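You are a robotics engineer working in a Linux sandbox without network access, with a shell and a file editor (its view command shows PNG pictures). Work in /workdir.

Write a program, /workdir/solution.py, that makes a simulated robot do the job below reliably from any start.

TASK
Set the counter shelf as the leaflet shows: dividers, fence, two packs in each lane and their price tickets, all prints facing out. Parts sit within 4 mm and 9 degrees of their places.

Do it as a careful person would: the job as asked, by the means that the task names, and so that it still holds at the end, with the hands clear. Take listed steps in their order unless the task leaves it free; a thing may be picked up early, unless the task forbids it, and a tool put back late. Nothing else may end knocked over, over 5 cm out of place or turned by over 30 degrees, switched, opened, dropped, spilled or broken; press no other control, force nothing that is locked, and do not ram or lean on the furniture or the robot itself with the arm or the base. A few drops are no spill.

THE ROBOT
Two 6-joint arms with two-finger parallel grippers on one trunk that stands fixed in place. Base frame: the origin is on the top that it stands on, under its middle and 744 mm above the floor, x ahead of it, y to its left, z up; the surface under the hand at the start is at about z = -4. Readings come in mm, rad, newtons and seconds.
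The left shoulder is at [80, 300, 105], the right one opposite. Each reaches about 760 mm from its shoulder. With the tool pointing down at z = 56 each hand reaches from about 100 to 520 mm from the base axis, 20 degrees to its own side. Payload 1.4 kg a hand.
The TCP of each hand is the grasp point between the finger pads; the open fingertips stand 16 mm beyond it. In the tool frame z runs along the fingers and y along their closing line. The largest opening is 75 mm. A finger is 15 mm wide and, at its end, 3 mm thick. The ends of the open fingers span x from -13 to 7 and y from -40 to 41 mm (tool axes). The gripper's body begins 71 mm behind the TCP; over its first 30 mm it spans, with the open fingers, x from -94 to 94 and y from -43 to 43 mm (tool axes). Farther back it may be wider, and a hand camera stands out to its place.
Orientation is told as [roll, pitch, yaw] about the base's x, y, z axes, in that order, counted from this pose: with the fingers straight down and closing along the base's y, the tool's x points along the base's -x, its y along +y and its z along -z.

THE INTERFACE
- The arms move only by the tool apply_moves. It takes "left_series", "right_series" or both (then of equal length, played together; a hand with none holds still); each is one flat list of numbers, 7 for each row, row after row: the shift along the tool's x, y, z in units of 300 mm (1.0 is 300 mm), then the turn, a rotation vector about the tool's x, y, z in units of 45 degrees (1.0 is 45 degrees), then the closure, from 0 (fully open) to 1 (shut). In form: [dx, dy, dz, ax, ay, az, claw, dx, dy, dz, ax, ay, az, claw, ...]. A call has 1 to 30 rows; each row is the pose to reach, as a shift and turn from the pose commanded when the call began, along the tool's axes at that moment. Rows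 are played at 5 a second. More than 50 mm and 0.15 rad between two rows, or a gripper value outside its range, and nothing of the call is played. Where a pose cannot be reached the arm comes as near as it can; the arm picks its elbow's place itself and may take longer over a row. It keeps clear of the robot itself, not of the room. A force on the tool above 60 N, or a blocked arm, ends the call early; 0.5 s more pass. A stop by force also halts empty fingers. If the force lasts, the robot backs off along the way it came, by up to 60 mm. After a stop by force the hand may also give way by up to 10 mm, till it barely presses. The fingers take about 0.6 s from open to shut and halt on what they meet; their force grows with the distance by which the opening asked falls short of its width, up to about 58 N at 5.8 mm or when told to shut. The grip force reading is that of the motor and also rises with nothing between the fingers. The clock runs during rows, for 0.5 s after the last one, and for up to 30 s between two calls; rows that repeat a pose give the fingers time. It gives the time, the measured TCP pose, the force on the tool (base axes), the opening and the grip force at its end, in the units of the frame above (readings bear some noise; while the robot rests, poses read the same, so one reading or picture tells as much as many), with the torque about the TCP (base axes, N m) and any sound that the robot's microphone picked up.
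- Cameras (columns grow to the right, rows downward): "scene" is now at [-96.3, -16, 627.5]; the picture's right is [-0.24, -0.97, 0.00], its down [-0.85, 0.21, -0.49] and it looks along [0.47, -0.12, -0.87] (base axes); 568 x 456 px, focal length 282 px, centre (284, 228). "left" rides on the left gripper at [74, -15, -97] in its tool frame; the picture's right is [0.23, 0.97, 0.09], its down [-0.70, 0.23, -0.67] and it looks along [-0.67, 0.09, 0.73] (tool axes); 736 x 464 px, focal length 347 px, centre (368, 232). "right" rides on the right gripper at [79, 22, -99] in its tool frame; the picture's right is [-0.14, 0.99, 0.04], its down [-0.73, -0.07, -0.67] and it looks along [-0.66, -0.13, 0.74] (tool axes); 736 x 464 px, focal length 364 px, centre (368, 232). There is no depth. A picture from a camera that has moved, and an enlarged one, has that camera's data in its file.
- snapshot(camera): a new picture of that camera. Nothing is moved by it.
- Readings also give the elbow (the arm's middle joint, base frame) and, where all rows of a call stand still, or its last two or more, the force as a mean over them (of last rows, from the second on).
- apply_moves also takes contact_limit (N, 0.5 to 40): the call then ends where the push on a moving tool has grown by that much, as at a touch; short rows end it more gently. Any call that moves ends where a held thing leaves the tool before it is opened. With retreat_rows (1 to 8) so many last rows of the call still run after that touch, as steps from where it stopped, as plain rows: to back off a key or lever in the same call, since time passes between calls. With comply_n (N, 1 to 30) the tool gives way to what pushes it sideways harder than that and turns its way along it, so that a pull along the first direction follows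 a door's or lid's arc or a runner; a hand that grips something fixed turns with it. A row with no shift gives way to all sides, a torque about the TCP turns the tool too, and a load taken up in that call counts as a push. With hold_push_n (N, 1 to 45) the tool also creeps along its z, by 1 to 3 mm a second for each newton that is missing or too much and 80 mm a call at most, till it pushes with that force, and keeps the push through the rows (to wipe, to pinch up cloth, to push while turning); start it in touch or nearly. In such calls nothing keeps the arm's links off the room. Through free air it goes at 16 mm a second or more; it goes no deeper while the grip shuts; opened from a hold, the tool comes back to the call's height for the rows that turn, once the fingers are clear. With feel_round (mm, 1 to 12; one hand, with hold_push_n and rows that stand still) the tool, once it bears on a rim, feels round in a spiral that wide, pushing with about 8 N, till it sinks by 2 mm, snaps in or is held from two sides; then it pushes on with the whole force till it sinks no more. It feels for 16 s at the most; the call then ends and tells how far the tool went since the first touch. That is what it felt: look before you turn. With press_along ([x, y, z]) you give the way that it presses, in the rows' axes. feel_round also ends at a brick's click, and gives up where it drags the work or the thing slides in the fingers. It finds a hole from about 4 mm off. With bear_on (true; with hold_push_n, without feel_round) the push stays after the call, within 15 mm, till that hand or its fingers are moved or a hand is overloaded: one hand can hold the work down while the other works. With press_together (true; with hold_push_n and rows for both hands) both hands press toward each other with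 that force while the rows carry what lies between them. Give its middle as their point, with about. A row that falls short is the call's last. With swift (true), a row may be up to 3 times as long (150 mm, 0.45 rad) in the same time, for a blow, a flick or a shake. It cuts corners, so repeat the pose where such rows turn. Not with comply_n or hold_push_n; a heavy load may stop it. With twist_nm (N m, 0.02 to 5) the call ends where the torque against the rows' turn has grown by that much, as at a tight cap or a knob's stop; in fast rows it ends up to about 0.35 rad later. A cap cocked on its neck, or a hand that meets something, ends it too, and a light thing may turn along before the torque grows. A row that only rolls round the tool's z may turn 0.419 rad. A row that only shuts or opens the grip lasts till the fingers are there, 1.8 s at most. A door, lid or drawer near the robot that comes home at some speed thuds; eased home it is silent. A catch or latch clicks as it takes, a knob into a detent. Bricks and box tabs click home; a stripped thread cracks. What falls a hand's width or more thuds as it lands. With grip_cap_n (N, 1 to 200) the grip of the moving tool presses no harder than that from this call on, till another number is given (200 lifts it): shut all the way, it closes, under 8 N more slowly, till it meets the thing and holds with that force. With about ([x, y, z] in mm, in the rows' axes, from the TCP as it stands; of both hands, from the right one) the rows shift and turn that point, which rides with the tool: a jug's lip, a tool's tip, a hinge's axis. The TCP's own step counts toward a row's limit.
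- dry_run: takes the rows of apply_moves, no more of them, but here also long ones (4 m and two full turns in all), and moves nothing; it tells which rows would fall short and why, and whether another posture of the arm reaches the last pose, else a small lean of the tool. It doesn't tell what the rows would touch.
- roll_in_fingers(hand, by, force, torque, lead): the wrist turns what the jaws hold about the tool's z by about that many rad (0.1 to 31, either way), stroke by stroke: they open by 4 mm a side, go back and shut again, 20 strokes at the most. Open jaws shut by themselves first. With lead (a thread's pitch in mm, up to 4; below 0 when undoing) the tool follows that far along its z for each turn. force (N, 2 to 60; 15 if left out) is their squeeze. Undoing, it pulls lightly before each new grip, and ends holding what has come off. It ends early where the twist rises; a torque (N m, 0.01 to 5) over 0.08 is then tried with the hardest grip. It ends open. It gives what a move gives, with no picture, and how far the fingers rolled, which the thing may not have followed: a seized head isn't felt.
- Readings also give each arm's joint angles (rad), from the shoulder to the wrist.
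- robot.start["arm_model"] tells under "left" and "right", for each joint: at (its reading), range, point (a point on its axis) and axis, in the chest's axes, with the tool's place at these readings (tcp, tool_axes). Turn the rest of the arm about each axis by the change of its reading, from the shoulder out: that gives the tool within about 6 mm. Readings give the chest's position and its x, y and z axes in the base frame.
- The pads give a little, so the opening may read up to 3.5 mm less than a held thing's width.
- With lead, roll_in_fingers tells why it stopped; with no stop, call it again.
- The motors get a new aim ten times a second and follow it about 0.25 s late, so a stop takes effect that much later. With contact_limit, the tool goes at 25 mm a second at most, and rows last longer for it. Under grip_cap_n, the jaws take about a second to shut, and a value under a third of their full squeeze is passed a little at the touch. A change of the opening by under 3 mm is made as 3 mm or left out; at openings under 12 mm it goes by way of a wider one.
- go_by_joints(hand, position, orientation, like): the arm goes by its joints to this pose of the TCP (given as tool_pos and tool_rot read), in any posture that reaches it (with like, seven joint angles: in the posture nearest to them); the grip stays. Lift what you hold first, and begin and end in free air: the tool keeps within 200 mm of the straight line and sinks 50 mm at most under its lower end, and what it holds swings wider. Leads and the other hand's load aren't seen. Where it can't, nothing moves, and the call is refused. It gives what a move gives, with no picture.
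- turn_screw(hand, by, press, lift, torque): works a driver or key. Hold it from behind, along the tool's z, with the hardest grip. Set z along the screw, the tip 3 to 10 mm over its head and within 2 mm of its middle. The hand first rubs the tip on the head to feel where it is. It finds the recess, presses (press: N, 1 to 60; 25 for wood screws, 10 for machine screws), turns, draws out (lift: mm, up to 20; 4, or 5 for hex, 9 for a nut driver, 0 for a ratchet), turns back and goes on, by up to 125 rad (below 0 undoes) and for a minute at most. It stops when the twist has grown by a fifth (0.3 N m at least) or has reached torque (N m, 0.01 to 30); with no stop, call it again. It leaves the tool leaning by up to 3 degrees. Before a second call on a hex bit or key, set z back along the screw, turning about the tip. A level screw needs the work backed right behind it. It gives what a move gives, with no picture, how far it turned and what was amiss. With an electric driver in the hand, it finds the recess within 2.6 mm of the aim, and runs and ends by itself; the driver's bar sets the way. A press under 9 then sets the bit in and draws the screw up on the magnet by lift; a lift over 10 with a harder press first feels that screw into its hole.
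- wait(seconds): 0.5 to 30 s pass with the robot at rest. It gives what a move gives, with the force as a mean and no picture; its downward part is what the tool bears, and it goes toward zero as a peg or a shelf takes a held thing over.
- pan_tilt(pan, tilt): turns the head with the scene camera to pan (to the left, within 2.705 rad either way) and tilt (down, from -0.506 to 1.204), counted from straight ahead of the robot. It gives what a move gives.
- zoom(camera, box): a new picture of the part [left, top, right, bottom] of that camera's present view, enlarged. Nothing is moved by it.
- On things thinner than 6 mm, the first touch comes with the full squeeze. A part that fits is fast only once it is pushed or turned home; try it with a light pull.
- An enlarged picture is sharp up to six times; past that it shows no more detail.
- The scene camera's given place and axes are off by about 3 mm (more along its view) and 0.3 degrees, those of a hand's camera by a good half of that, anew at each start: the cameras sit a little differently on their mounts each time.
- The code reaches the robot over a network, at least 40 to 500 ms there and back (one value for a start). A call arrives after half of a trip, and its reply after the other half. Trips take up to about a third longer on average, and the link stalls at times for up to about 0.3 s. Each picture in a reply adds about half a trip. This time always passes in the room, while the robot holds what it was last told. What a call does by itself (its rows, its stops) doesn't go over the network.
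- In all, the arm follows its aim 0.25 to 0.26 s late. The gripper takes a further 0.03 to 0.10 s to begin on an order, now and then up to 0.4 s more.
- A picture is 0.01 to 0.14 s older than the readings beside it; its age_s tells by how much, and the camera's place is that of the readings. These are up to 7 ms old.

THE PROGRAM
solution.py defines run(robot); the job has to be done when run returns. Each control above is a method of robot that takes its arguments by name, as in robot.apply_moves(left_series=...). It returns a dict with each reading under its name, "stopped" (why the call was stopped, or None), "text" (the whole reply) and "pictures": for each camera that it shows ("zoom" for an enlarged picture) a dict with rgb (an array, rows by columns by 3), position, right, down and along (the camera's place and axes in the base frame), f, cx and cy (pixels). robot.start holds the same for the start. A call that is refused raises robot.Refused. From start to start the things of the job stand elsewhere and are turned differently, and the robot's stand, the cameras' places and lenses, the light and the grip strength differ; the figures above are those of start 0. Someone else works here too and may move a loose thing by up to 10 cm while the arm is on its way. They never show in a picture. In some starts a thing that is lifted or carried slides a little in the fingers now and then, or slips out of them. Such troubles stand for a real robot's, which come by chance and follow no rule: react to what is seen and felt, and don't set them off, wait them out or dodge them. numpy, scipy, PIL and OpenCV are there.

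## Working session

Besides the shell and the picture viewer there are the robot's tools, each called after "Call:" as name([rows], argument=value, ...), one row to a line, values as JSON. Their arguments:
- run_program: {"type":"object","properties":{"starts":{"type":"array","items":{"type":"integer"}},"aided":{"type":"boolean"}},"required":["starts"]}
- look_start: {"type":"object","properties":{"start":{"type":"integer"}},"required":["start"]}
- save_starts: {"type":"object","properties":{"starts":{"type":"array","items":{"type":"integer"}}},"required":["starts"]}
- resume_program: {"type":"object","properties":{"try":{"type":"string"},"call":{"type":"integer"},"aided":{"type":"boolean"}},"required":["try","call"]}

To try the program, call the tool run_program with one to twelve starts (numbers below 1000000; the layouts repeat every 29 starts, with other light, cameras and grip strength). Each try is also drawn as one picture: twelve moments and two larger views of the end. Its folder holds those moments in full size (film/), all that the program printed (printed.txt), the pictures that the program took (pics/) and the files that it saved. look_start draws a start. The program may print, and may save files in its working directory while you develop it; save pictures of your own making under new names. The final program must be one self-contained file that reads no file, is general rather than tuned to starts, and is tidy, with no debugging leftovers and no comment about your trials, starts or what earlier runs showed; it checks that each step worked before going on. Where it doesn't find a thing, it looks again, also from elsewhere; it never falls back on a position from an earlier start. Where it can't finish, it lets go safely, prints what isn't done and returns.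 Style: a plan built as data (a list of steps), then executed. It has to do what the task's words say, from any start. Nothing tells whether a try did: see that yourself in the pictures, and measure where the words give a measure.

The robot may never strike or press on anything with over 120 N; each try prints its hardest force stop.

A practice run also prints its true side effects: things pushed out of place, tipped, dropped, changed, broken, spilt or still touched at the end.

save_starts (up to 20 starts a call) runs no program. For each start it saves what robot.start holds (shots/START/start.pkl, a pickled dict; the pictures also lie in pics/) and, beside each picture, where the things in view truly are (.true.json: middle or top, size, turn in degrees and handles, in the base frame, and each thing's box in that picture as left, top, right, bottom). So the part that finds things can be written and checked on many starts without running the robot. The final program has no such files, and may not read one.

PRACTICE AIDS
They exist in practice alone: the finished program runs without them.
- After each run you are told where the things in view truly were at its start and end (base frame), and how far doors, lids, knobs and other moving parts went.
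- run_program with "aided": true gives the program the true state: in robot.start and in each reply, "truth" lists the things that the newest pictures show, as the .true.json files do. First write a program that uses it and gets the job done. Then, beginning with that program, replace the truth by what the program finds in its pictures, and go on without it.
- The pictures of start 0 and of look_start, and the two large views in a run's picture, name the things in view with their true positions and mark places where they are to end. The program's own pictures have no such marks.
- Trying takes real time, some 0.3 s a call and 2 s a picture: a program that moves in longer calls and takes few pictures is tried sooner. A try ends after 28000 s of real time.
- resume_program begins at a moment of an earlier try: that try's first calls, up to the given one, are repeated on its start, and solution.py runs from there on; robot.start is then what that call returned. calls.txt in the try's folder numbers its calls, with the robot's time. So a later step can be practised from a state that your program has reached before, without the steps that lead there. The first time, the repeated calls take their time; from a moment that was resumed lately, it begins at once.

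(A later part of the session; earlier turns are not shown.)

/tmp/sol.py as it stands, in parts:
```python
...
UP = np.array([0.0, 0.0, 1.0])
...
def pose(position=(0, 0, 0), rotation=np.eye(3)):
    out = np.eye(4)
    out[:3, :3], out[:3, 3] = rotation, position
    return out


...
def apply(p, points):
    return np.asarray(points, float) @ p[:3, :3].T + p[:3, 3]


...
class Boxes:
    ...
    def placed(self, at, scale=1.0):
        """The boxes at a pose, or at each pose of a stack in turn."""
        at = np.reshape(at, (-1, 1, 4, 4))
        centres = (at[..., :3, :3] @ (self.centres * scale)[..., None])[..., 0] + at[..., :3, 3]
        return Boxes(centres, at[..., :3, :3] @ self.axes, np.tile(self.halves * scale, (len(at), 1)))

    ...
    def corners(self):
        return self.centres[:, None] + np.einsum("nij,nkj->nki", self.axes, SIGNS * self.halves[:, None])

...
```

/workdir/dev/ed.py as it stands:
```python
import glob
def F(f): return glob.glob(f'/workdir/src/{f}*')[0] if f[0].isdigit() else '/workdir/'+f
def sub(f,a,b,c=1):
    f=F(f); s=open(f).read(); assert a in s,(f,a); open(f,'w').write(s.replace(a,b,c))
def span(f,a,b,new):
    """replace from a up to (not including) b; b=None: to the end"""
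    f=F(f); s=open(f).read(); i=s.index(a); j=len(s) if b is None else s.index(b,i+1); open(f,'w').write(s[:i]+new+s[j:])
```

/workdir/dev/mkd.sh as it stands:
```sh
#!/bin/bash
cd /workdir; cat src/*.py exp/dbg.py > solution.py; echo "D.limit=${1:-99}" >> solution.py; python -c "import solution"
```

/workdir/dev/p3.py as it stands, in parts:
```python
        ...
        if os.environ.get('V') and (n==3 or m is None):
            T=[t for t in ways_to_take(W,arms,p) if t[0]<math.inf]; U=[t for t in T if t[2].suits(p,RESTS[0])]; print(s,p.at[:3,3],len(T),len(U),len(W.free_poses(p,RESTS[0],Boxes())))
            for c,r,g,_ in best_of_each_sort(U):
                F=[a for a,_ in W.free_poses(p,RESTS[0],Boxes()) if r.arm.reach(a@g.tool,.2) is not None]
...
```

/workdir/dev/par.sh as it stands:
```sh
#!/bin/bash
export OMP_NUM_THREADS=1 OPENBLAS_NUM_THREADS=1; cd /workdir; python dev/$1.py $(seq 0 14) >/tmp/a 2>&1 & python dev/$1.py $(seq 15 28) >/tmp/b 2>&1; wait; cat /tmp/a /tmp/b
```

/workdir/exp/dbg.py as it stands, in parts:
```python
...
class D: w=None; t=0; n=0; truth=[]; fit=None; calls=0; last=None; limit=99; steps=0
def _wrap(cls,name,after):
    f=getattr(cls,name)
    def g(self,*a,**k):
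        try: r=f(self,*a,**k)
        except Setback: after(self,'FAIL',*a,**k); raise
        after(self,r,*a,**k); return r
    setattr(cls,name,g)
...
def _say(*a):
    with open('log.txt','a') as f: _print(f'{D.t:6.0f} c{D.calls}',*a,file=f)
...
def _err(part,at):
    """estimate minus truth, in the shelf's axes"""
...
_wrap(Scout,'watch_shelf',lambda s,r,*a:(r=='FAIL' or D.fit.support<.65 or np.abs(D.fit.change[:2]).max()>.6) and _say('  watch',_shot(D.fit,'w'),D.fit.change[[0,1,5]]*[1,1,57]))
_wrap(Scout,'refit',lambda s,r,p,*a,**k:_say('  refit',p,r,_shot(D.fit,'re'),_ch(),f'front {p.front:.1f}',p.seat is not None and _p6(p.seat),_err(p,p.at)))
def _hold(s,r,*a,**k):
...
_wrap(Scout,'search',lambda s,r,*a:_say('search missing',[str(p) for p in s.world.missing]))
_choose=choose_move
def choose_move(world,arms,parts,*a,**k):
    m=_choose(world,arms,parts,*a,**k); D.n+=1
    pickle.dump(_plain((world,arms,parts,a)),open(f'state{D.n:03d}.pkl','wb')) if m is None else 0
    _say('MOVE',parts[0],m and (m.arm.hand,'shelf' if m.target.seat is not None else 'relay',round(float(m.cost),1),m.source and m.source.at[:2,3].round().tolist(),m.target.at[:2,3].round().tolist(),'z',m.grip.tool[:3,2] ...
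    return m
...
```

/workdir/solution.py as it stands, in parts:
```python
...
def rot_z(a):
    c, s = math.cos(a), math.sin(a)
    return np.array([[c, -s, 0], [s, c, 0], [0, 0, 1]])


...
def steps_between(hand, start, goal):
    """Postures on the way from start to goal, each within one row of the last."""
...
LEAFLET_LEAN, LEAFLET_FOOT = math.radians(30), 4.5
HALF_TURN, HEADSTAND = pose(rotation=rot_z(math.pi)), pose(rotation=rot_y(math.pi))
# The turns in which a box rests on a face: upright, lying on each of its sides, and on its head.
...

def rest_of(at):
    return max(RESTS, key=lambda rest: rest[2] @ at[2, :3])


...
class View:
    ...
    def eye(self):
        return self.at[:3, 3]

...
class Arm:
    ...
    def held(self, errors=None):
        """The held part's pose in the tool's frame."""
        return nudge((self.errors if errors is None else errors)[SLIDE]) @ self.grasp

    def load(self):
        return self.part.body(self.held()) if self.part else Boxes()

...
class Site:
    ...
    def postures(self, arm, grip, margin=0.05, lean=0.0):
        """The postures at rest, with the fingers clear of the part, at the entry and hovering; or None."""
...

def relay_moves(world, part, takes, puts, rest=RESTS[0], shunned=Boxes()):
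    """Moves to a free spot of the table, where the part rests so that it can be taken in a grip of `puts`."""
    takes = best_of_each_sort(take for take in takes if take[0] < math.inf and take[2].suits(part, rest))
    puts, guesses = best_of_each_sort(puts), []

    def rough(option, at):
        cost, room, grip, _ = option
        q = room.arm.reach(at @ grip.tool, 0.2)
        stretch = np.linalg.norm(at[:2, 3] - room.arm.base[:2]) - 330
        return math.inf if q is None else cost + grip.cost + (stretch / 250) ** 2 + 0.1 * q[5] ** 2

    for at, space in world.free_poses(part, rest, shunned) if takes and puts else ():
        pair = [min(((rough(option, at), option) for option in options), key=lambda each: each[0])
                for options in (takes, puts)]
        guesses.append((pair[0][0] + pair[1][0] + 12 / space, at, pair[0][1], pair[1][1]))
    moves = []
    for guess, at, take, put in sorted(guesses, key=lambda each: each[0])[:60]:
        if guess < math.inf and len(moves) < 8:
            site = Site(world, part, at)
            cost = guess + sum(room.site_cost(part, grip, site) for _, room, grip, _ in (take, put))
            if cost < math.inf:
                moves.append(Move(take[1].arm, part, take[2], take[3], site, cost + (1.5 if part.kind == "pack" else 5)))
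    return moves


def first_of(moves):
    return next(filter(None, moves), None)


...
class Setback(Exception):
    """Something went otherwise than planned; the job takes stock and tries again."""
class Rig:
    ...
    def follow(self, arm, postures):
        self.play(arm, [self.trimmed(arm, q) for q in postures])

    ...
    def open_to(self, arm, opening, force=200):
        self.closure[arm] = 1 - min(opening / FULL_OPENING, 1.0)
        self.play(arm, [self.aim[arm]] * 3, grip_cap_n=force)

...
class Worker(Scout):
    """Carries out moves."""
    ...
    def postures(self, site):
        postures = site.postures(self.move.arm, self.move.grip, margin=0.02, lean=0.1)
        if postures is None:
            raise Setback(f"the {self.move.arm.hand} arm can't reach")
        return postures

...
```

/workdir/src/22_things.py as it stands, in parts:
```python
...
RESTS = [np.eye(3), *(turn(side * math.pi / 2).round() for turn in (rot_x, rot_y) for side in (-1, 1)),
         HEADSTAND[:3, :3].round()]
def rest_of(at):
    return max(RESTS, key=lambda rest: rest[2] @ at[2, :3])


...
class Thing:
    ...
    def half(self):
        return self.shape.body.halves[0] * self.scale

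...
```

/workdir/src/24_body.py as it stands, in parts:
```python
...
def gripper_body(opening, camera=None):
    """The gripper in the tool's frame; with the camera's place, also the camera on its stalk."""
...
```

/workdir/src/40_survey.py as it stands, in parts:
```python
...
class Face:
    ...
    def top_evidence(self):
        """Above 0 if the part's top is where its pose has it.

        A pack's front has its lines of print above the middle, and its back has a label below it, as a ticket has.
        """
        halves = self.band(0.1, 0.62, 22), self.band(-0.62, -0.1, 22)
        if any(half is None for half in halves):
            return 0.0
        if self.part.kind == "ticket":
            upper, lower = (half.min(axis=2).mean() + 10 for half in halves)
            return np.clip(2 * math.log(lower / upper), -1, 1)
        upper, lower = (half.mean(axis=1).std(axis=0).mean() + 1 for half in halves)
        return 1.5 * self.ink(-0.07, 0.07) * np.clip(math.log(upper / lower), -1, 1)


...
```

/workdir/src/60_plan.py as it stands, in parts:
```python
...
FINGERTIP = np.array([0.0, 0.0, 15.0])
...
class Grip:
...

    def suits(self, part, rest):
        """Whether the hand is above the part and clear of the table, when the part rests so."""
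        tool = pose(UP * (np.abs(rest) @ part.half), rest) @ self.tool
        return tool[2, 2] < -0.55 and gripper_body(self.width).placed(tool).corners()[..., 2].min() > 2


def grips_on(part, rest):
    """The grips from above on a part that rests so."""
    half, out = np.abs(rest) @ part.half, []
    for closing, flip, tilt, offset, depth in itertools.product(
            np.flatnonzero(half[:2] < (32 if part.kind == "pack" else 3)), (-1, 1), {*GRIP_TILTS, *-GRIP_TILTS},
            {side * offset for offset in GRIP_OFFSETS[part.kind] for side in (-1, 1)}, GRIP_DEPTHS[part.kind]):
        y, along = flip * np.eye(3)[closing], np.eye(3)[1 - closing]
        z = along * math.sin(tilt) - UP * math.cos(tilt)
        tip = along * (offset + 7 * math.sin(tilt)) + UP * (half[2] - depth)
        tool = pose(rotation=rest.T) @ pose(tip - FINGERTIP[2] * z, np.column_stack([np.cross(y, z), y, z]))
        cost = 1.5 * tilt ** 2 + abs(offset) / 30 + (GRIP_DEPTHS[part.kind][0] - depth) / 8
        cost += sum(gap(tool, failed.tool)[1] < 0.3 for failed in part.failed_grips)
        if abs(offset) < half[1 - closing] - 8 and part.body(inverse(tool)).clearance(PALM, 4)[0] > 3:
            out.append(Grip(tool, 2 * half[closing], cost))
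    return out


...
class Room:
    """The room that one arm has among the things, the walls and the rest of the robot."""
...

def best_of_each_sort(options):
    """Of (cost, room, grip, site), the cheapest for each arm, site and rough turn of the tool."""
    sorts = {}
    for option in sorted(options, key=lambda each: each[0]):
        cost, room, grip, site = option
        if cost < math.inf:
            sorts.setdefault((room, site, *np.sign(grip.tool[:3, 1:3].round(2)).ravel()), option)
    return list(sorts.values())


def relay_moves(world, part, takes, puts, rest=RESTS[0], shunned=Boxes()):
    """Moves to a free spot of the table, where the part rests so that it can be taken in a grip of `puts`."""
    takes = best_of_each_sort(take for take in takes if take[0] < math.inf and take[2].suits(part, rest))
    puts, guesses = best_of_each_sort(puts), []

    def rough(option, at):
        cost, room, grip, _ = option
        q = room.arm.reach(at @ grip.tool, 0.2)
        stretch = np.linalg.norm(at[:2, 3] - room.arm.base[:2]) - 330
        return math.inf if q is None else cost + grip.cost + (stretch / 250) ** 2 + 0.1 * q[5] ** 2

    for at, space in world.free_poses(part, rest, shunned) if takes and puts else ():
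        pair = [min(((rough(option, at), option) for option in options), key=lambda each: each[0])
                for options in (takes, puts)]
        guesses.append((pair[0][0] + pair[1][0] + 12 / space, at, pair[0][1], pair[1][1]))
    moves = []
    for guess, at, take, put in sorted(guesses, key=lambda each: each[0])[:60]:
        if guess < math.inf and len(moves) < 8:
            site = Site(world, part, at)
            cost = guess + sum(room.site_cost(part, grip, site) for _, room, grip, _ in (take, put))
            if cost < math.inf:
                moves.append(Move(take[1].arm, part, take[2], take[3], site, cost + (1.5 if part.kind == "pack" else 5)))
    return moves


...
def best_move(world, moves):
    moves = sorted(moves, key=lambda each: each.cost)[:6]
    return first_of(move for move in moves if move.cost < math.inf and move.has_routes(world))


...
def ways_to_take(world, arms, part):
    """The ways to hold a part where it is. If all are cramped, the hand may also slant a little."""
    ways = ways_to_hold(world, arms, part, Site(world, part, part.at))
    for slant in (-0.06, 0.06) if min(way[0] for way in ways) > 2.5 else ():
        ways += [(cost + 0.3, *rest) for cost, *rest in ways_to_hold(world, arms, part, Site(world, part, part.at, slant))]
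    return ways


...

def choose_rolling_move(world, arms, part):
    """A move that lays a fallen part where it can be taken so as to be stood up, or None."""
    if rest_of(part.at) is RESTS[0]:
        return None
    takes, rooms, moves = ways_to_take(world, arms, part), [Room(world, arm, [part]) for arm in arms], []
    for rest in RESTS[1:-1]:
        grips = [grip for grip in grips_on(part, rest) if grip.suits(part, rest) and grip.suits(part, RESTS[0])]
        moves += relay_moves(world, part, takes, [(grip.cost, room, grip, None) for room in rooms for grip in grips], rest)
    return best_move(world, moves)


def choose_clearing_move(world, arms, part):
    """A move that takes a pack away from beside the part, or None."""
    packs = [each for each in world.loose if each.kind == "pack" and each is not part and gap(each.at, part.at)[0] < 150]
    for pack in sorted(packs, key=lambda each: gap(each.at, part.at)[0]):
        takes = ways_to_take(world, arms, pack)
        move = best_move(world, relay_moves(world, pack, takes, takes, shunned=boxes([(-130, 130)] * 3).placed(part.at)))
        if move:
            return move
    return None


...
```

```bash
cd /workdir && cat > /tmp/e.py <<'E'
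from ed import *
span('60','    def suits','def grips_on','''    def strain(self, part, rest):
        """How awkward the grip is when the part rests so on the table; infinite if the hand comes too low."""
        height = np.abs(rest[2]) @ part.half
        tool = pose(UP * height, rest) @ self.tool
        if (tool[2, 2] > -0.55 or apply(tool, FINGERTIP)[2] < 2 * height - 34
                or gripper_body(self.width).placed(tool).corners()[..., 2].min() < 3):
            return math.inf
        return 6 * (1 + tool[2, 2]) ** 2


''')
span('60','def best_of_each_sort','def relay_moves','''def best_of_each_sort(options, part, rest):
    """Of (cost, room, grip, site), the best for each arm, site and rough turn of the tool, if the part is to rest so."""
    sorts = {}
    weighed = [(option[0] + option[2].strain(part, rest), option) for option in options if option[0] < math.inf]
    for weight, option in sorted(weighed, key=lambda each: each[0]):
        _, room, grip, site = option
        if weight < math.inf:
            sorts.setdefault((room, site, *np.sign(grip.tool[:3, 1:3].round(2)).ravel()), option)
    return list(sorts.values())


''')
span('60','    takes = best_of_each_sort(take for','    def rough','''    takes, puts, guesses = best_of_each_sort(takes, part, rest), best_of_each_sort(puts, part, rest), []

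''')
span('60','def choose_rolling_move','def choose_clearing_move','''def choose_rolling_move(world, arms, part):
    """A move that leaves a fallen part where it can be given a quarter turn toward upright, or None."""
    if rest_of(part.at) is RESTS[0]:
        return None
    takes, rooms = ways_to_take(world, arms, part), [Room(world, arm, [part]) for arm in arms]

    def moves(rest, onward):
        puts = [(grip.cost + grip.strain(part, onward), room, grip, None) for grip in grips_on(part, rest) for room in rooms]
        return relay_moves(world, part, takes, puts, rest)

    return (best_move(world, [move for lying in RESTS[1:-1] for move in moves(lying, RESTS[0])])
            or best_move(world, moves(RESTS[-1], RESTS[1])))


''')
sub('40','''            upper, lower = (half.min(axis=2).mean() + 10 for half in halves)
            return np.clip(2 * math.log(lower / upper), -1, 1)''','''            upper, lower = (half.min(axis=2).mean() + 10 for half in halves)
            return np.clip(2 * math.log(lower / upper), -1, 1)''')
E
PYTHONPATH=dev python /tmp/e.py && dev/mkd.sh && timeout 560 dev/par.sh p3 | grep -E "NONE|\) [0-9c]\([0-9]+\) [0-9c]\([0-9]+\) [0-9c]"
```

```text
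10: [209. 277.] r1 c(2) 1(9) 1(8) 1(8) 1(8) 1(8) 1(8) 23s | [ 481. -254.] r1 1(9) S(2) 6s |
14: [107. -22.] r5 4(8) 4(6) 0(5) S(0) 12s | [ -52. -689.] r3 3(5) 3(5) 3(5) 3(5) 3(5) 3(5) 3(5) 23s |
20: [489.  -2.] r2 NONE 5s | [374. 231.] r2 0(6) S(1) 4s |
23: [ 374. -489.] r4 4(5) 0(8) S(2) 6s | [433. -96.] r2 NONE 4s |
28: [ 604. -289.] r4 NONE 3s | [ 402. -266.] r2 0(8) S(2) 3s |
```

```bash
cd /workdir && timeout 570 dev/par.sh p2
```

```text
<0 clear yellow ticket>0 yellow ticket 0 [ 154. -315.] take ['[ 25  11 -10  26  -4][3 1 0 0 0]', '[25  1 16 55  4][3 0 0 0 0]'] put ['ok19', 'ok31'] 274
[0:2 37s] [1:3 37s] [2:4 40s] [3:4 38s] [4:4 28s] [5:4 34s] [6:3 33s] [7:3 37s] [8:4 38s] [9:1 26s] [10:2 32s] [11:5 41s] [12:4 41s] [13:4 37s] [14:4 43s] [15:4 29s] [16:3 31s] [17:5 36s] [18:4 36s] [19:2 39s] [20:1 27s] [21:4 39s] [22:8 46s] [23:4 39s] [24:2 23s] [25:5 42s] [26:2 31s] [27:2 27s] [28:2 39s] 
```

```bash
cd /workdir && sed -i 's/t\[2\].suits(p,RESTS\[0\])/t[2].strain(p,RESTS[0])<99/; s/best_of_each_sort(U)/best_of_each_sort(U,p,RESTS[0])/' dev/p3.py; export OMP_NUM_THREADS=1; (V=1 python dev/p3.py 10 > /tmp/a &  V=1 python dev/p3.py 14; wait; cat /tmp/a); for s in 3 6 10 13; do grep -h "MOVE.*None" runs/033_start$s/log.txt; done; ls runs/033_start{3,6,10,13}/state*; cat dev/st.py
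```

```text
14 [224.    16.    39.84] 336 336 240
   left 0.0 [ 0.  0. -1.] [ 0.    0.   21.84] 80 39
   left 0.0 [ 0.  0. -1.] [ 0.    0.   21.84] 80 40
   left 0.0 [ 0.    0.17 -0.98] [ 0.    1.22 21.84] 96 39
   left 0.0 [ 0.17  0.   -0.98] [ 1.22  0.   21.84] 94 40
   right 0.0 [ 0.  0. -1.] [ 0.    0.   21.84] 77 40
   right 0.0 [ 0.  0. -1.] [ 0.    0.   21.84] 77 40
   right 0.0 [ 0.  0. -1.] [ 0.    0.   21.84] 72 40
   right 0.0 [ 0.    0.17 -0.98] [ 0.    1.22 21.84] 91 40
   right 0.0 [ 0.   -0.17 -0.98] [ 0.   -1.22 21.84] 58 39
   right 0.0 [ 0.    0.17 -0.98] [ 0.    1.22 21.84] 58 39
   right 0.0 [ 0.   -0.17 -0.98] [ 0.   -1.22 21.84] 91 40
   right 0.0 [-0.17  0.   -0.98] [-1.22  0.   21.84] 88 40
   left 0.0 [ 0.17  0.   -0.98] [-7.78  0.   21.84] 50 36
   left 0.1 [-0.17  0.   -0.98] [-10.22   0.    21.84] 57 37
   left 0.4 [ 0.  0. -1.] [-9.    0.   21.84] 80 38
   left 0.6 [ 0.   -0.17 -0.98] [  0.   -10.22  21.84] 54 37
   right 1.0 [ 0.17  0.   -0.98] [10.22  0.   21.84] 52 39
14 [208.     0.    21.27] 128 12 242
   left 0.0 [-0.69  0.   -0.72] [ 3.27  0.   16.96] 38 5
14: [107. -22.] r5 4(8) 4(6) 0(5) 17s | [ -52. -689.] r3 3(5) 3(5) 3(5) 14s |
10 [144.    16.    14.03] 183 7 216
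   left 0.8 [ 0.    0.69 -0.72] [ 0.   -2.03 16.96] 39 20
10: [209. 277.] r1 c(2) 1(9) 1(8) 15s | [ 481. -254.] r1 1(9) S(2) 6s |
   258 c254 MOVE red ticket None
   306 c281 MOVE blue ticket None
   260 c312 MOVE yellow ticket None
   328 c336 MOVE orange ticket None
   292 c170 MOVE yellow ticket None
   410 c379 MOVE blue ticket None
   339 c205 MOVE yellow ticket None
runs/033_start10/state028.pkl
runs/033_start10/state034.pkl
runs/033_start13/state031.pkl
runs/033_start3/state023.pkl
runs/033_start3/state034.pkl
runs/033_start6/state025.pkl
runs/033_start6/state030.pkl
from lib import *
import pickle
def unplain(o,memo):
    if isinstance(o,dict) and '__c' in o:
        if o['__id'] in memo: return memo[o['__id']]
        x=object.__new__(globals()[o['__c']]); memo[o['__id']]=x
        for k,v in o.items():
            if not k.startswith('__'): setattr(x,k,unplain(v,memo))
        return x
    if isinstance(o,list): return [unplain(v,memo) for v in o]
    return o
def state(path):
    W,arms,parts,a=unplain(pickle.load(open(path,'rb')),{})
    for x in arms: x.is_allowed=lambda a,q:True
    return W,arms,parts,a
def limits(W,arm,p,site,grips):
    r=Room(W,arm,[p]); o=[]
    named=[(str(t),t.body()) for t in W.known if t is not p]+[('clutter',W.clutter),('pillars',r.pillars),('table',boxes([(-150, 1000), (-1500, 1500), (-60, TABLE)])),('walls',W.walls)]
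    for g in grips:
        Q=site.postures(arm,g,.05)
        if Q is None: continue
        G=gripper_body(g.width+LEAST_PLAY,arm.mount[:3,3]).placed([arm.tool(q) for q in Q]); n=len(G)//4
        c=min((round(float(G.clearance(b,30).min())),t,divmod(int(G.clearance(b,30).argmin()),n)) for t,b in named)
        gp=r.gaps(Q,g.width+LEAST_PLAY,p.body(inverse(g.tool))); gp[:3,0]=60
        o.append((gp.min(),gp.min(0).round(),c,g.tool[:3,3].round(),round(math.degrees(math.acos(-g.tool[2,2]))),g.tool[:3,2].round(1),g.tool[:3,1].round(),round(r.site_cost(p,g,site),1)))
    for e in sorted(o,key=lambda e:-e[0])[:6]: print('  ',arm.hand,*e[1:])
```

```bash
cd /workdir && cat > /tmp/e.py <<'E'
from ed import *
span('60','def choose_rolling_move','def choose_clearing_move','''def choose_rolling_move(world, arms, part):
    """A move that stands a fallen part up, or else leaves it where it can be given a quarter turn; or None."""
    if rest_of(part.at) is UPRIGHT:
        return None
    takes, rooms = ways_to_take(world, arms, part), [Room(world, arm, [part]) for arm in arms]

    def moves(rest, onward):
        puts = [(grip.cost + grip.strain(part, onward), room, grip, None) for grip in grips_on(part, rest) for room in rooms]
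        return relay_moves(world, part, takes, puts, rest)

    return first_of(best_move(world, [move for rest in rests for move in moves(rest, onward)])
                    for rests, onward in (([UPRIGHT], UPRIGHT), (LYING, UPRIGHT), ([UPSIDE_DOWN], LYING[0])))


''')
span('22','HALF_TURN, HEADSTAND','def rest_of','''# The turns in which a box rests on a face.
UPRIGHT, UPSIDE_DOWN = np.eye(3), np.diag([-1.0, 1.0, -1.0])
LYING = [turn(side * math.pi / 2).round() for turn in (rot_x, rot_y) for side in (-1, 1)]
RESTS = [UPRIGHT, *LYING, UPSIDE_DOWN]
HALF_TURN, HEADSTAND = pose(rotation=rot_z(math.pi)), pose(rotation=UPSIDE_DOWN)


''')
sub('60','rest=RESTS[0]','rest=UPRIGHT')
sub('exp/dbg.py','''_choose=choose_move
def choose_move(world,arms,parts,*a,**k):''','''_wrap(Scout,'hunt',lambda s,r,p:_say('HUNT',p,p.at is not None and (p.at[:3,3].round(),p.at[2,:3].round(2).tolist()),f'top {p.top:.1f} front {p.front:.1f}',_err(p,p.at)))
_any=find_anyhow
def find_anyhow(views,p,*a):
    m,at=_any(views,p,*a); _say('  anyhow',p,len(views),round(m,2),at is not None and at[:3,3].round(),_err(p,at)); return m,at
_choose=choose_next_move
def choose_next_move(world,arms,parts,*a,**k):''')
sub('exp/dbg.py',"'shelf' if m.target.seat is not None else 'relay',","'shelf' if m.target.seat is not None else 'relay' if m.target.at[2,2]>.9 else 'roll',")
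sub('exp/dbg.py',"f'front {p.front:.1f}',p.seat","f'front {p.front:.1f}'+f' top {p.top:.1f}'*int(p.top<99),p.seat")
E
PYTHONPATH=dev python /tmp/e.py && cat > exp/e31.py <<'E'

# deliberate drops inside the real flow
_bp=build_plan
def build_plan(lanes): return [s for s in _bp(lanes) if s.stage in D.stages][:D.count]
_leave=Worker.leave; D.dropped=[]; D.rnd=None
def leave(w,m):
    if D.rnd is None: D.rnd=np.random.default_rng(int(w.rig.pictures['scene']['rgb'].sum())%99991)
    if str(m.part) in D.dropped or m.source is None: return _leave(w,m)
    D.dropped.append(str(m.part)); arm=m.arm; rig=w.rig; w.move=m
    route=Room(w.world,arm).route(arm.q,w.postures(m.target)[3],arm.opening,arm.load())
    Q=[q for a,b in zip(route,route[1:]) for q in steps_between(arm.hand,a,b)]
    n=D.rnd.integers(1,len(Q)+1) if D.rnd.random()<.5 else min(len(Q),D.rnd.integers(3,9))
    rig.follow(arm,Q[:n]); _say('DROP',m.part,(arm.tool()@arm.held())[:3,3])
    rig.closure[arm]=0.; rig.follow(arm,(Q[n:]+Q[-1:]*3)[:3]); rig.robot.wait(seconds=1); rig.open_to(arm,0)
    raise Setback('dropped on purpose')
Worker.leave=leave
E
cat src/*.py exp/dbg.py exp/e31.py > solution.py; echo "D.stages=['back row']; D.count=4" >> solution.py; python -c "import solution"
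```

```text
(no output)
```

Call:
run_program(starts=[1,3,6,8,10,12,15,16], aided=true)

```text
start 1: the program ran to its end; ended at 115 s after 76 calls; force stops 0; side effects: none; picture: runs/034_start1/film.png
truly, at the start (base frame, mm): counter shelf middle [345.0, -63.0, 66.0], turned 129.0 degrees; shelf divider middle [191.0, 231.0, 30.0], turned -84.0 degrees; shelf divider middle [205.0, 202.0, 30.0], turned -87.0 degrees; shelf divider middle [202.0, 162.0, 30.0], turned -91.0 degrees; front fence middle [189.0, -67.0, 24.0], turned -84.0 degrees; tape pack middle [243.0, -467.0, 40.0], turned -40.0 degrees; tape pack middle [346.0, -390.0, 40.0], turned 125.0 degrees; red price ticket middle [267.0, -279.0, 24.0], turned 96.0 degrees; crayon box middle [260.0, 356.0, 48.0], turned -76.0 degrees; crayon box middle [393.0, 164.0, 48.0], turned -61.0 degrees; yellow price ticket middle [229.0, -277.0, 24.0], turned -70.0 degrees; chalk box middle [456.0, -416.0, 44.0], turned 70.0 degrees; chalk box middle [295.0, 192.0, 44.0], turned 162.0 degrees; blue price ticket middle [256.0, -372.0, 24.0], turned 98.0 degrees; glue stick pack middle [410.0, 266.0, 46.0], turned 112.0 degrees; glue stick pack middle [484.0, -248.0, 46.0], turned -80.0 degrees
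truly, at the end (base frame, mm): counter shelf middle [345.0, -63.0, 66.0], turned 129.0 degrees; shelf divider middle [202.0, 162.0, 30.0], turned -91.0 degrees; front fence middle [189.0, -67.0, 24.0], turned -84.0 degrees; tape pack middle [490.0, -330.0, 27.0], turned 54.0 degrees; red price ticket middle [267.0, -279.0, 24.0], turned 96.0 degrees; crayon box middle [393.0, 164.0, 48.0], turned -61.0 degrees; yellow price ticket middle [229.0, -277.0, 24.0], turned -70.0 degrees; chalk box middle [295.0, 192.0, 44.0], turned 162.0 degrees; blue price ticket middle [256.0, -372.0, 24.0], turned 98.0 degrees; glue stick pack middle [410.0, 266.0, 46.0], turned 112.0 degrees; glue stick pack middle [485.0, -248.0, 46.0], turned -79.0 degrees; leaflet middle [595.0, -22.0, 129.0], turned -84.0 degrees
Traceback (most recent call last):
  File "solution.py", line 2392, in advance
    worker.hunt(part)
    ~~~~~~~~~~~^^^^^^
  File "solution.py", line 2476, in g
    try: r=f(self,*a,**k)
           ~^^^^^^^^^^^^^
  File "solution.py", line 1960, in hunt
    finds = [at] * (merit > 0.3)
            ~~~~~^~~~~~~~~~~~~~~
TypeError: can't multiply sequence by non-int of type 'numpy.bool'
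cpu 22 calls 72
judge 0 ['red pack ([-193.7, 10.6, -28.4], -75.0, 90)', 'blue pack ([194.6, -166.4, -15.9], 33.0, 0)']

start 3: the program ran to its end; ended at 208 s after 167 calls; force stops 0; side effects: none; picture: runs/034_start3/film.png
truly, at the start (base frame, mm): counter shelf middle [290.0, -272.0, 58.0], turned -99.0 degrees; shelf divider middle [223.0, -5.0, 22.0], turned -93.0 degrees; shelf divider middle [221.0, -46.0, 22.0], turned -93.0 degrees; shelf divider middle [216.0, -76.0, 22.0], turned -96.0 degrees; front fence middle [174.0, -299.0, 15.0], turned -93.0 degrees; tape pack middle [439.0, -139.0, 32.0], turned 68.0 degrees; tape pack middle [203.0, 47.0, 32.0], turned -157.0 degrees; red price ticket middle [175.0, -609.0, 15.0], turned -101.0 degrees; crayon box middle [412.0, -364.0, 40.0], turned -149.0 degrees; crayon box middle [85.0, -577.0, 40.0], turned 87.0 degrees; yellow price ticket middle [196.0, -608.0, 15.0], turned -103.0 degrees; chalk box middle [355.0, -541.0, 36.0], turned -159.0 degrees; chalk box middle [368.0, -46.0, 36.0], turned 149.0 degrees; blue price ticket middle [218.0, -520.0, 15.0], turned -93.0 degrees; glue stick pack middle [245.0, -676.0, 38.0], turned 44.0 degrees; glue stick pack middle [35.0, -489.0, 38.0], turned 102.0 degrees
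truly, at the end (base frame, mm): counter shelf middle [290.0, -272.0, 58.0], turned -99.0 degrees; shelf divider middle [223.0, -5.0, 22.0], turned -93.0 degrees; shelf divider middle [221.0, -46.0, 22.0], turned -93.0 degrees; shelf divider middle [216.0, -76.0, 22.0], turned -96.0 degrees; front fence middle [174.0, -299.0, 15.0], turned -93.0 degrees; tape pack middle [439.0, -139.0, 32.0], turned 68.0 degrees; tape pack middle [331.0, -17.0, 19.0], turned -96.0 degrees; red price ticket middle [175.0, -609.0, 15.0], turned -101.0 degrees; crayon box middle [412.0, -364.0, 40.0], turned -149.0 degrees; yellow price ticket middle [196.0, -608.0, 15.0], turned -103.0 degrees; chalk box middle [355.0, -541.0, 36.0], turned -159.0 degrees; chalk box middle [369.0, -46.0, 36.0], turned 148.0 degrees; blue price ticket middle [218.0, -520.0, 15.0], turned -93.0 degrees; glue stick pack middle [245.0, -676.0, 38.0], turned 44.0 degrees; orange price ticket middle [184.0, -510.0, 15.0], turned -100.0 degrees
Traceback (most recent call last):
  File "solution.py", line 2392, in advance
    worker.hunt(part)
    ~~~~~~~~~~~^^^^^^
  File "solution.py", line 2476, in g
    try: r=f(self,*a,**k)
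           ~^^^^^^^^^^^^^
  File "solution.py", line 1960, in hunt
    finds = [at] * (merit > 0.3)
            ~~~~~^~~~~~~~~~~~~~~
TypeError: can't multiply sequence by non-int of type 'numpy.bool'
cpu 32 calls 163
judge 0 ['red pack ([-48.6, 81.1, -16.1], 167.0, 0)', 'blue pack ([220.2, 61.0, -16.1], -60.0, 0)']

start 6: the program ran to its end; ended at 119 s after 88 calls; force stops 0; side effects: none; picture: runs/034_start6/film.png
truly, at the start (base frame, mm): counter shelf middle [301.0, -35.0, 63.0], turned -97.0 degrees; shelf divider middle [250.0, 266.0, 28.0], turned -97.0 degrees; shelf divider middle [232.0, 240.0, 28.0], turned -86.0 degrees; shelf divider middle [249.0, 184.0, 28.0], turned -97.0 degrees; front fence middle [181.0, -24.0, 22.0], turned -97.0 degrees; tape pack middle [3.0, -126.0, 38.0], turned -103.0 degrees; tape pack middle [332.0, -415.0, 38.0], turned 94.0 degrees; red price ticket middle [174.0, -324.0, 22.0], turned 77.0 degrees; crayon box middle [502.0, 265.0, 46.0], turned 57.0 degrees; crayon box middle [417.0, -41.0, 46.0], turned 92.0 degrees; yellow price ticket middle [175.0, -237.0, 22.0], turned -103.0 degrees; chalk box middle [380.0, 265.0, 42.0], turned -121.0 degrees; chalk box middle [355.0, 152.0, 42.0], turned 150.0 degrees; blue price ticket middle [201.0, -328.0, 22.0], turned 83.0 degrees; glue stick pack middle [412.0, -162.0, 44.0], turned -140.0 degrees; glue stick pack middle [313.0, -256.0, 44.0], turned -128.0 degrees
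truly, at the end (base frame, mm): counter shelf middle [301.0, -35.0, 63.0], turned -97.0 degrees; shelf divider middle [250.0, 266.0, 28.0], turned -97.0 degrees; shelf divider middle [249.0, 184.0, 28.0], turned -97.0 degrees; front fence middle [181.0, -24.0, 22.0], turned -97.0 degrees; tape pack middle [439.0, -417.0, 25.0], turned -54.0 degrees; crayon box middle [502.0, 265.0, 46.0], turned 57.0 degrees; crayon box middle [417.0, -41.0, 46.0], turned 92.0 degrees; chalk box middle [380.0, 265.0, 42.0], turned -121.0 degrees; chalk box middle [355.0, 152.0, 42.0], turned 150.0 degrees; glue stick pack middle [412.0, -162.0, 44.0], turned -140.0 degrees; glue stick pack middle [313.0, -256.0, 44.0], turned -128.0 degrees; leaflet middle [570.0, -84.0, 123.0], turned -97.0 degrees
Traceback (most recent call last):
  File "solution.py", line 2392, in advance
    worker.hunt(part)
    ~~~~~~~~~~~^^^^^^
  File "solution.py", line 2476, in g
    try: r=f(self,*a,**k)
           ~^^^^^^^^^^^^^
  File "solution.py", line 1960, in hunt
    finds = [at] * (merit > 0.3)
            ~~~~~^~~~~~~~~~~~~~~
TypeError: can't multiply sequence by non-int of type 'numpy.bool'
cpu 23 calls 84
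judge 0 ['red pack ([229.9, -328.7, -15.7], -6.0, 0)', 'blue pack ([-226.6, -13.2, -15.7], -113.0, 0)']

start 8: the program ran to its end; ended at 120 s after 78 calls; force stops 0; side effects: none; picture: runs/034_start8/film.png
truly, at the start (base frame, mm): counter shelf middle [343.0, 172.0, 52.0], turned -107.0 degrees; shelf divider middle [202.0, 457.0, 20.0], turned -85.0 degrees; shelf divider middle [215.0, 420.0, 20.0], turned -85.0 degrees; shelf divider middle [225.0, 373.0, 20.0], turned -77.0 degrees; front fence middle [205.0, 175.0, 14.0], turned -82.0 degrees; tape pack middle [437.0, -210.0, 29.0], turned -38.0 degrees; tape pack middle [433.0, 6.0, 29.0], turned 49.0 degrees; red price ticket middle [269.0, -62.0, 14.0], turned -83.0 degrees; crayon box middle [367.0, 517.0, 36.0], turned 19.0 degrees; crayon box middle [134.0, -148.0, 36.0], turned -140.0 degrees; yellow price ticket middle [236.0, -61.0, 14.0], turned -100.0 degrees; chalk box middle [295.0, 419.0, 33.0], turned -129.0 degrees; chalk box middle [227.0, 540.0, 33.0], turned 123.0 degrees; blue price ticket middle [222.0, -138.0, 14.0], turned 92.0 degrees; glue stick pack middle [74.0, 461.0, 35.0], turned -45.0 degrees; glue stick pack middle [142.0, -53.0, 35.0], turned -177.0 degrees
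truly, at the end (base frame, mm): counter shelf middle [343.0, 172.0, 52.0], turned -107.0 degrees; shelf divider middle [202.0, 457.0, 20.0], turned -85.0 degrees; shelf divider middle [215.0, 420.0, 20.0], turned -85.0 degrees; shelf divider middle [225.0, 373.0, 20.0], turned -77.0 degrees; front fence middle [205.0, 175.0, 14.0], turned -82.0 degrees; tape pack middle [379.0, -154.0, 29.0], turned -16.0 degrees; tape pack middle [433.0, 6.0, 29.0], turned 49.0 degrees; red price ticket middle [269.0, -62.0, 14.0], turned -83.0 degrees; crayon box middle [367.0, 517.0, 36.0], turned 19.0 degrees; crayon box middle [134.0, -148.0, 36.0], turned -140.0 degrees; yellow price ticket middle [236.0, -61.0, 14.0], turned -100.0 degrees; chalk box middle [295.0, 419.0, 33.0], turned -129.0 degrees; chalk box middle [227.0, 540.0, 33.0], turned 123.0 degrees; blue price ticket middle [222.0, -138.0, 14.0], turned 92.0 degrees; glue stick pack middle [142.0, -53.0, 35.0], turned -177.0 degrees; orange price ticket middle [265.0, -127.0, 14.0], turned 92.0 degrees
Traceback (most recent call last):
  File "solution.py", line 2392, in advance
    worker.hunt(part)
    ~~~~~~~~~~~^^^^^^
  File "solution.py", line 2476, in g
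    try: r=f(self,*a,**k)
           ~^^^^^^^^^^^^^
  File "solution.py", line 1960, in hunt
    finds = [at] * (merit > 0.3)
            ~~~~~^~~~~~~~~~~~~~~
TypeError: can't multiply sequence by non-int of type 'numpy.bool'
cpu 23 calls 74
judge 0 ['red pack ([228.5, 93.6, -13.6], 156.0, 0)', 'blue pack ([-254.2, -159.1, -13.6], -22.0, 0)']

start 10: the program ran to its end; ended at 129 s after 74 calls; force stops 0; side effects: none; picture: runs/034_start10/film.png
truly, at the start (base frame, mm): counter shelf middle [374.0, -24.0, 52.0], turned -64.0 degrees; shelf divider middle [217.0, 176.0, 18.0], turned -90.0 degrees; shelf divider middle [219.0, 149.0, 18.0], turned -84.0 degrees; shelf divider middle [226.0, 123.0, 18.0], turned -78.0 degrees; front fence middle [239.0, -97.0, 12.0], turned -78.0 degrees; tape pack middle [425.0, 272.0, 28.0], turned 118.0 degrees; tape pack middle [416.0, 178.0, 28.0], turned -104.0 degrees; red price ticket middle [338.0, -302.0, 12.0], turned -78.0 degrees; crayon box middle [510.0, -359.0, 35.0], turned -37.0 degrees; yellow price ticket middle [355.0, -376.0, 12.0], turned 102.0 degrees; chalk box middle [324.0, 264.0, 32.0], turned -108.0 degrees; chalk box middle [601.0, -307.0, 32.0], turned -145.0 degrees; blue price ticket middle [306.0, -310.0, 12.0], turned 109.0 degrees; glue stick pack middle [401.0, -264.0, 33.0], turned 157.0 degrees; glue stick pack middle [153.0, 242.0, 33.0], turned 151.0 degrees; orange price ticket middle [325.0, -387.0, 12.0], turned -64.0 degrees
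truly, at the end (base frame, mm): counter shelf middle [374.0, -24.0, 52.0], turned -64.0 degrees; shelf divider middle [217.0, 176.0, 18.0], turned -90.0 degrees; shelf divider middle [219.0, 149.0, 18.0], turned -84.0 degrees; shelf divider middle [226.0, 123.0, 18.0], turned -78.0 degrees; front fence middle [239.0, -97.0, 12.0], turned -78.0 degrees; tape pack middle [425.0, 272.0, 28.0], turned 118.0 degrees; tape pack middle [468.0, 29.0, 15.0], turned -54.0 degrees; red price ticket middle [338.0, -302.0, 12.0], turned -78.0 degrees; crayon box middle [334.0, -517.0, 35.0], turned 172.0 degrees; crayon box middle [510.0, -359.0, 35.0], turned -37.0 degrees; yellow price ticket middle [355.0, -376.0, 12.0], turned 102.0 degrees; chalk box middle [324.0, 264.0, 32.0], turned -108.0 degrees; chalk box middle [601.0, -307.0, 32.0], turned -145.0 degrees; blue price ticket middle [306.0, -310.0, 12.0], turned 109.0 degrees; glue stick pack middle [401.0, -264.0, 33.0], turned 157.0 degrees; orange price ticket middle [325.0, -387.0, 12.0], turned -64.0 degrees
Traceback (most recent call last):
  File "solution.py", line 2392, in advance
    worker.hunt(part)
    ~~~~~~~~~~~^^^^^^
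  File "solution.py", line 2476, in g
    try: r=f(self,*a,**k)
           ~^^^^^^^^^^^^^
  File "solution.py", line 1960, in hunt
    finds = [at] * (merit > 0.3)
            ~~~~~^~~~~~~~~~~~~~~
TypeError: can't multiply sequence by non-int of type 'numpy.bool'
cpu 24 calls 70
judge 0 ['red pack ([91.4, 66.0, -26.9], 10.0, 90)', 'blue pack ([-313.4, 39.6, -13.4], -44.0, 0)']

start 12: the program ran to its end; ended at 171 s after 108 calls; force stops 0; side effects: none; picture: runs/034_start12/film.png
truly, at the start (base frame, mm): counter shelf middle [323.0, -107.0, 58.0], turned -91.0 degrees; shelf divider middle [250.0, 170.0, 25.0], turned -91.0 degrees; shelf divider middle [240.0, 122.0, 25.0], turned -88.0 degrees; shelf divider middle [234.0, 98.0, 25.0], turned -93.0 degrees; front fence middle [223.0, -135.0, 19.0], turned -88.0 degrees; tape pack middle [465.0, -126.0, 34.0], turned 100.0 degrees; tape pack middle [251.0, 260.0, 34.0], turned -110.0 degrees; red price ticket middle [238.0, -360.0, 19.0], turned -86.0 degrees; crayon box middle [350.0, -521.0, 42.0], turned -37.0 degrees; crayon box middle [504.0, 121.0, 42.0], turned -150.0 degrees; yellow price ticket middle [275.0, -354.0, 19.0], turned -88.0 degrees; chalk box middle [396.0, -371.0, 38.0], turned 28.0 degrees; chalk box middle [117.0, -104.0, 38.0], turned 13.0 degrees; glue stick pack middle [489.0, -488.0, 40.0], turned -68.0 degrees; glue stick pack middle [456.0, 182.0, 40.0], turned 79.0 degrees; tester sign middle [451.0, 375.0, 53.0], turned -88.0 degrees
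truly, at the end (base frame, mm): counter shelf middle [323.0, -107.0, 58.0], turned -91.0 degrees; front fence middle [223.0, -135.0, 19.0], turned -88.0 degrees; tape pack middle [465.0, -126.0, 34.0], turned 100.0 degrees; tape pack middle [380.0, 326.0, 15.0], turned -91.0 degrees; chalk box middle [396.0, -371.0, 38.0], turned 28.0 degrees; tester sign middle [451.0, 375.0, 53.0], turned -88.0 degrees; orange swirl top middle [403.0, 377.0, 15.0], turned 108.0 degrees; blue swirl top middle [280.0, 338.0, 15.0], turned -22.0 degrees; yellow swirl top middle [257.0, 435.0, 15.0], turned -72.0 degrees; green swirl top middle [161.0, 442.0, 15.0], turned -52.0 degrees; leaflet middle [592.0, 700.0, 124.0], turned -88.0 degrees
Traceback (most recent call last):
  File "solution.py", line 2392, in advance
    worker.hunt(part)
    ~~~~~~~~~~~^^^^^^
  File "solution.py", line 2476, in g
    try: r=f(self,*a,**k)
           ~^^^^^^^^^^^^^
  File "solution.py", line 1960, in hunt
    finds = [at] * (merit > 0.3)
            ~~~~~^~~~~~~~~~~~~~~
TypeError: can't multiply sequence by non-int of type 'numpy.bool'
cpu 31 calls 104
judge 0 ['red pack ([113.3, 101.0, -14.2], -169.0, 0)', 'blue pack ([230.4, 36.3, -13.7], 119.0, 0)']

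start 15: the program ran to its end; ended at 189 s after 287 calls; force stops 0; side effects: none; picture: runs/034_start15/film.png
truly, at the start (base frame, mm): counter shelf middle [385.0, -19.0, 59.0], turned -97.0 degrees; shelf divider middle [298.0, 268.0, 24.0], turned -98.0 degrees; shelf divider middle [286.0, 240.0, 24.0], turned -94.0 degrees; shelf divider middle [287.0, 209.0, 24.0], turned -98.0 degrees; front fence middle [220.0, -19.0, 18.0], turned -98.0 degrees; tape pack middle [123.0, -75.0, 34.0], turned -16.0 degrees; tape pack middle [549.0, -383.0, 34.0], turned 22.0 degrees; red price ticket middle [208.0, -238.0, 18.0], turned -109.0 degrees; crayon box middle [163.0, 5.0, 42.0], turned 10.0 degrees; crayon box middle [486.0, 191.0, 42.0], turned 143.0 degrees; yellow price ticket middle [239.0, -313.0, 18.0], turned -97.0 degrees; chalk box middle [165.0, 330.0, 38.0], turned -76.0 degrees; chalk box middle [501.0, 287.0, 38.0], turned 89.0 degrees; blue price ticket middle [203.0, -318.0, 18.0], turned 79.0 degrees; glue stick pack middle [365.0, 299.0, 40.0], turned -136.0 degrees; glue stick pack middle [416.0, -321.0, 40.0], turned 166.0 degrees
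truly, at the end (base frame, mm): counter shelf middle [385.0, -19.0, 59.0], turned -97.0 degrees; front fence middle [220.0, -19.0, 18.0], turned -98.0 degrees; tape pack middle [164.0, -111.0, 14.0], turned -101.0 degrees; tape pack middle [549.0, -383.0, 34.0], turned 22.0 degrees; red price ticket middle [208.0, -238.0, 18.0], turned -109.0 degrees; crayon box middle [163.0, 5.0, 42.0], turned 10.0 degrees; crayon box middle [486.0, 191.0, 42.0], turned 143.0 degrees; yellow price ticket middle [239.0, -313.0, 18.0], turned -97.0 degrees; chalk box middle [501.0, 287.0, 38.0], turned 89.0 degrees; blue price ticket middle [203.0, -318.0, 18.0], turned 79.0 degrees; glue stick pack middle [416.0, -321.0, 40.0], turned 166.0 degrees; orange price ticket middle [250.0, -238.0, 18.0], turned 82.0 degrees; leaflet middle [598.0, -106.0, 124.0], turned -92.0 degrees
Traceback (most recent call last):
  File "solution.py", line 2392, in advance
    worker.hunt(part)
    ~~~~~~~~~~~^^^^^^
  File "solution.py", line 2476, in g
    try: r=f(self,*a,**k)
           ~^^^^^^^^^^^^^
  File "solution.py", line 1960, in hunt
    finds = [at] * (merit > 0.3)
            ~~~~~^~~~~~~~~~~~~~~
TypeError: can't multiply sequence by non-int of type 'numpy.bool'
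cpu 28 calls 283
judge 0 ['red pack ([221.1, -252.0, -35.6], -4.0, 90)', 'blue pack ([-352.1, 34.0, -15.6], -174.0, 0)']

start 16: the program ran to its end; ended at 113 s after 89 calls; force stops 0; side effects: none; picture: runs/034_start16/film.png
truly, at the start (base frame, mm): counter shelf middle [373.0, 41.0, 59.0], turned -71.0 degrees; shelf divider middle [330.0, 353.0, 27.0], turned -102.0 degrees; shelf divider middle [334.0, 324.0, 27.0], turned -111.0 degrees; shelf divider middle [300.0, 299.0, 27.0], turned -111.0 degrees; front fence middle [234.0, 75.0, 21.0], turned -102.0 degrees; tape pack middle [183.0, 117.0, 36.0], turned -103.0 degrees; tape pack middle [248.0, -285.0, 36.0], turned -173.0 degrees; red price ticket middle [194.0, -144.0, 21.0], turned -102.0 degrees; crayon box middle [353.0, -272.0, 44.0], turned 49.0 degrees; crayon box middle [237.0, 396.0, 44.0], turned 72.0 degrees; yellow price ticket middle [197.0, -228.0, 21.0], turned -87.0 degrees; chalk box middle [447.0, 289.0, 40.0], turned 168.0 degrees; chalk box middle [296.0, -165.0, 40.0], turned 60.0 degrees; blue price ticket middle [225.0, -142.0, 21.0], turned -85.0 degrees; glue stick pack middle [423.0, 408.0, 42.0], turned 95.0 degrees; glue stick pack middle [419.0, -383.0, 42.0], turned -60.0 degrees
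truly, at the end (base frame, mm): counter shelf middle [373.0, 41.0, 59.0], turned -71.0 degrees; front fence middle [233.0, 75.0, 21.0], turned -102.0 degrees; tape pack middle [258.0, 90.0, 42.0], turned -82.0 degrees; red price ticket middle [194.0, -144.0, 21.0], turned -102.0 degrees; yellow price ticket middle [197.0, -228.0, 21.0], turned -87.0 degrees; chalk box middle [296.0, -165.0, 40.0], turned 60.0 degrees; blue price ticket middle [225.0, -142.0, 21.0], turned -85.0 degrees; orange price ticket middle [168.0, -220.0, 21.0], turned -105.0 degrees; leaflet middle [632.0, 4.0, 131.0], turned -103.0 degrees
Traceback (most recent call last):
  File "solution.py", line 2392, in advance
    worker.hunt(part)
    ~~~~~~~~~~~^^^^^^
  File "solution.py", line 2476, in g
    try: r=f(self,*a,**k)
           ~^^^^^^^^^^^^^
  File "solution.py", line 1960, in hunt
    finds = [at] * (merit > 0.3)
            ~~~~~^~~~~~~~~~~~~~~
TypeError: can't multiply sequence by non-int of type 'numpy.bool'
cpu 27 calls 85
judge 0 ['red pack ([11.2, -133.3, -8.0], -11.0, 54)', 'blue pack ([138.0, -180.4, -14.0], 131.0, 0)']
```

```bash
cd /workdir && PYTHONPATH=dev python -c "
from ed import *
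sub('74','finds = [at] * (merit > 0.3)','finds = [at] if merit > 0.3 else []')
" && cat > dev/mke.sh <<'E'
#!/bin/bash
cd /workdir; cat src/*.py exp/dbg.py exp/$1.py > solution.py; echo "$2" >> solution.py; python -c "import solution"
E
chmod +x dev/mke.sh; dev/mke.sh e31 "D.stages=['back row']; D.count=4"
```

```text
(no output)
```

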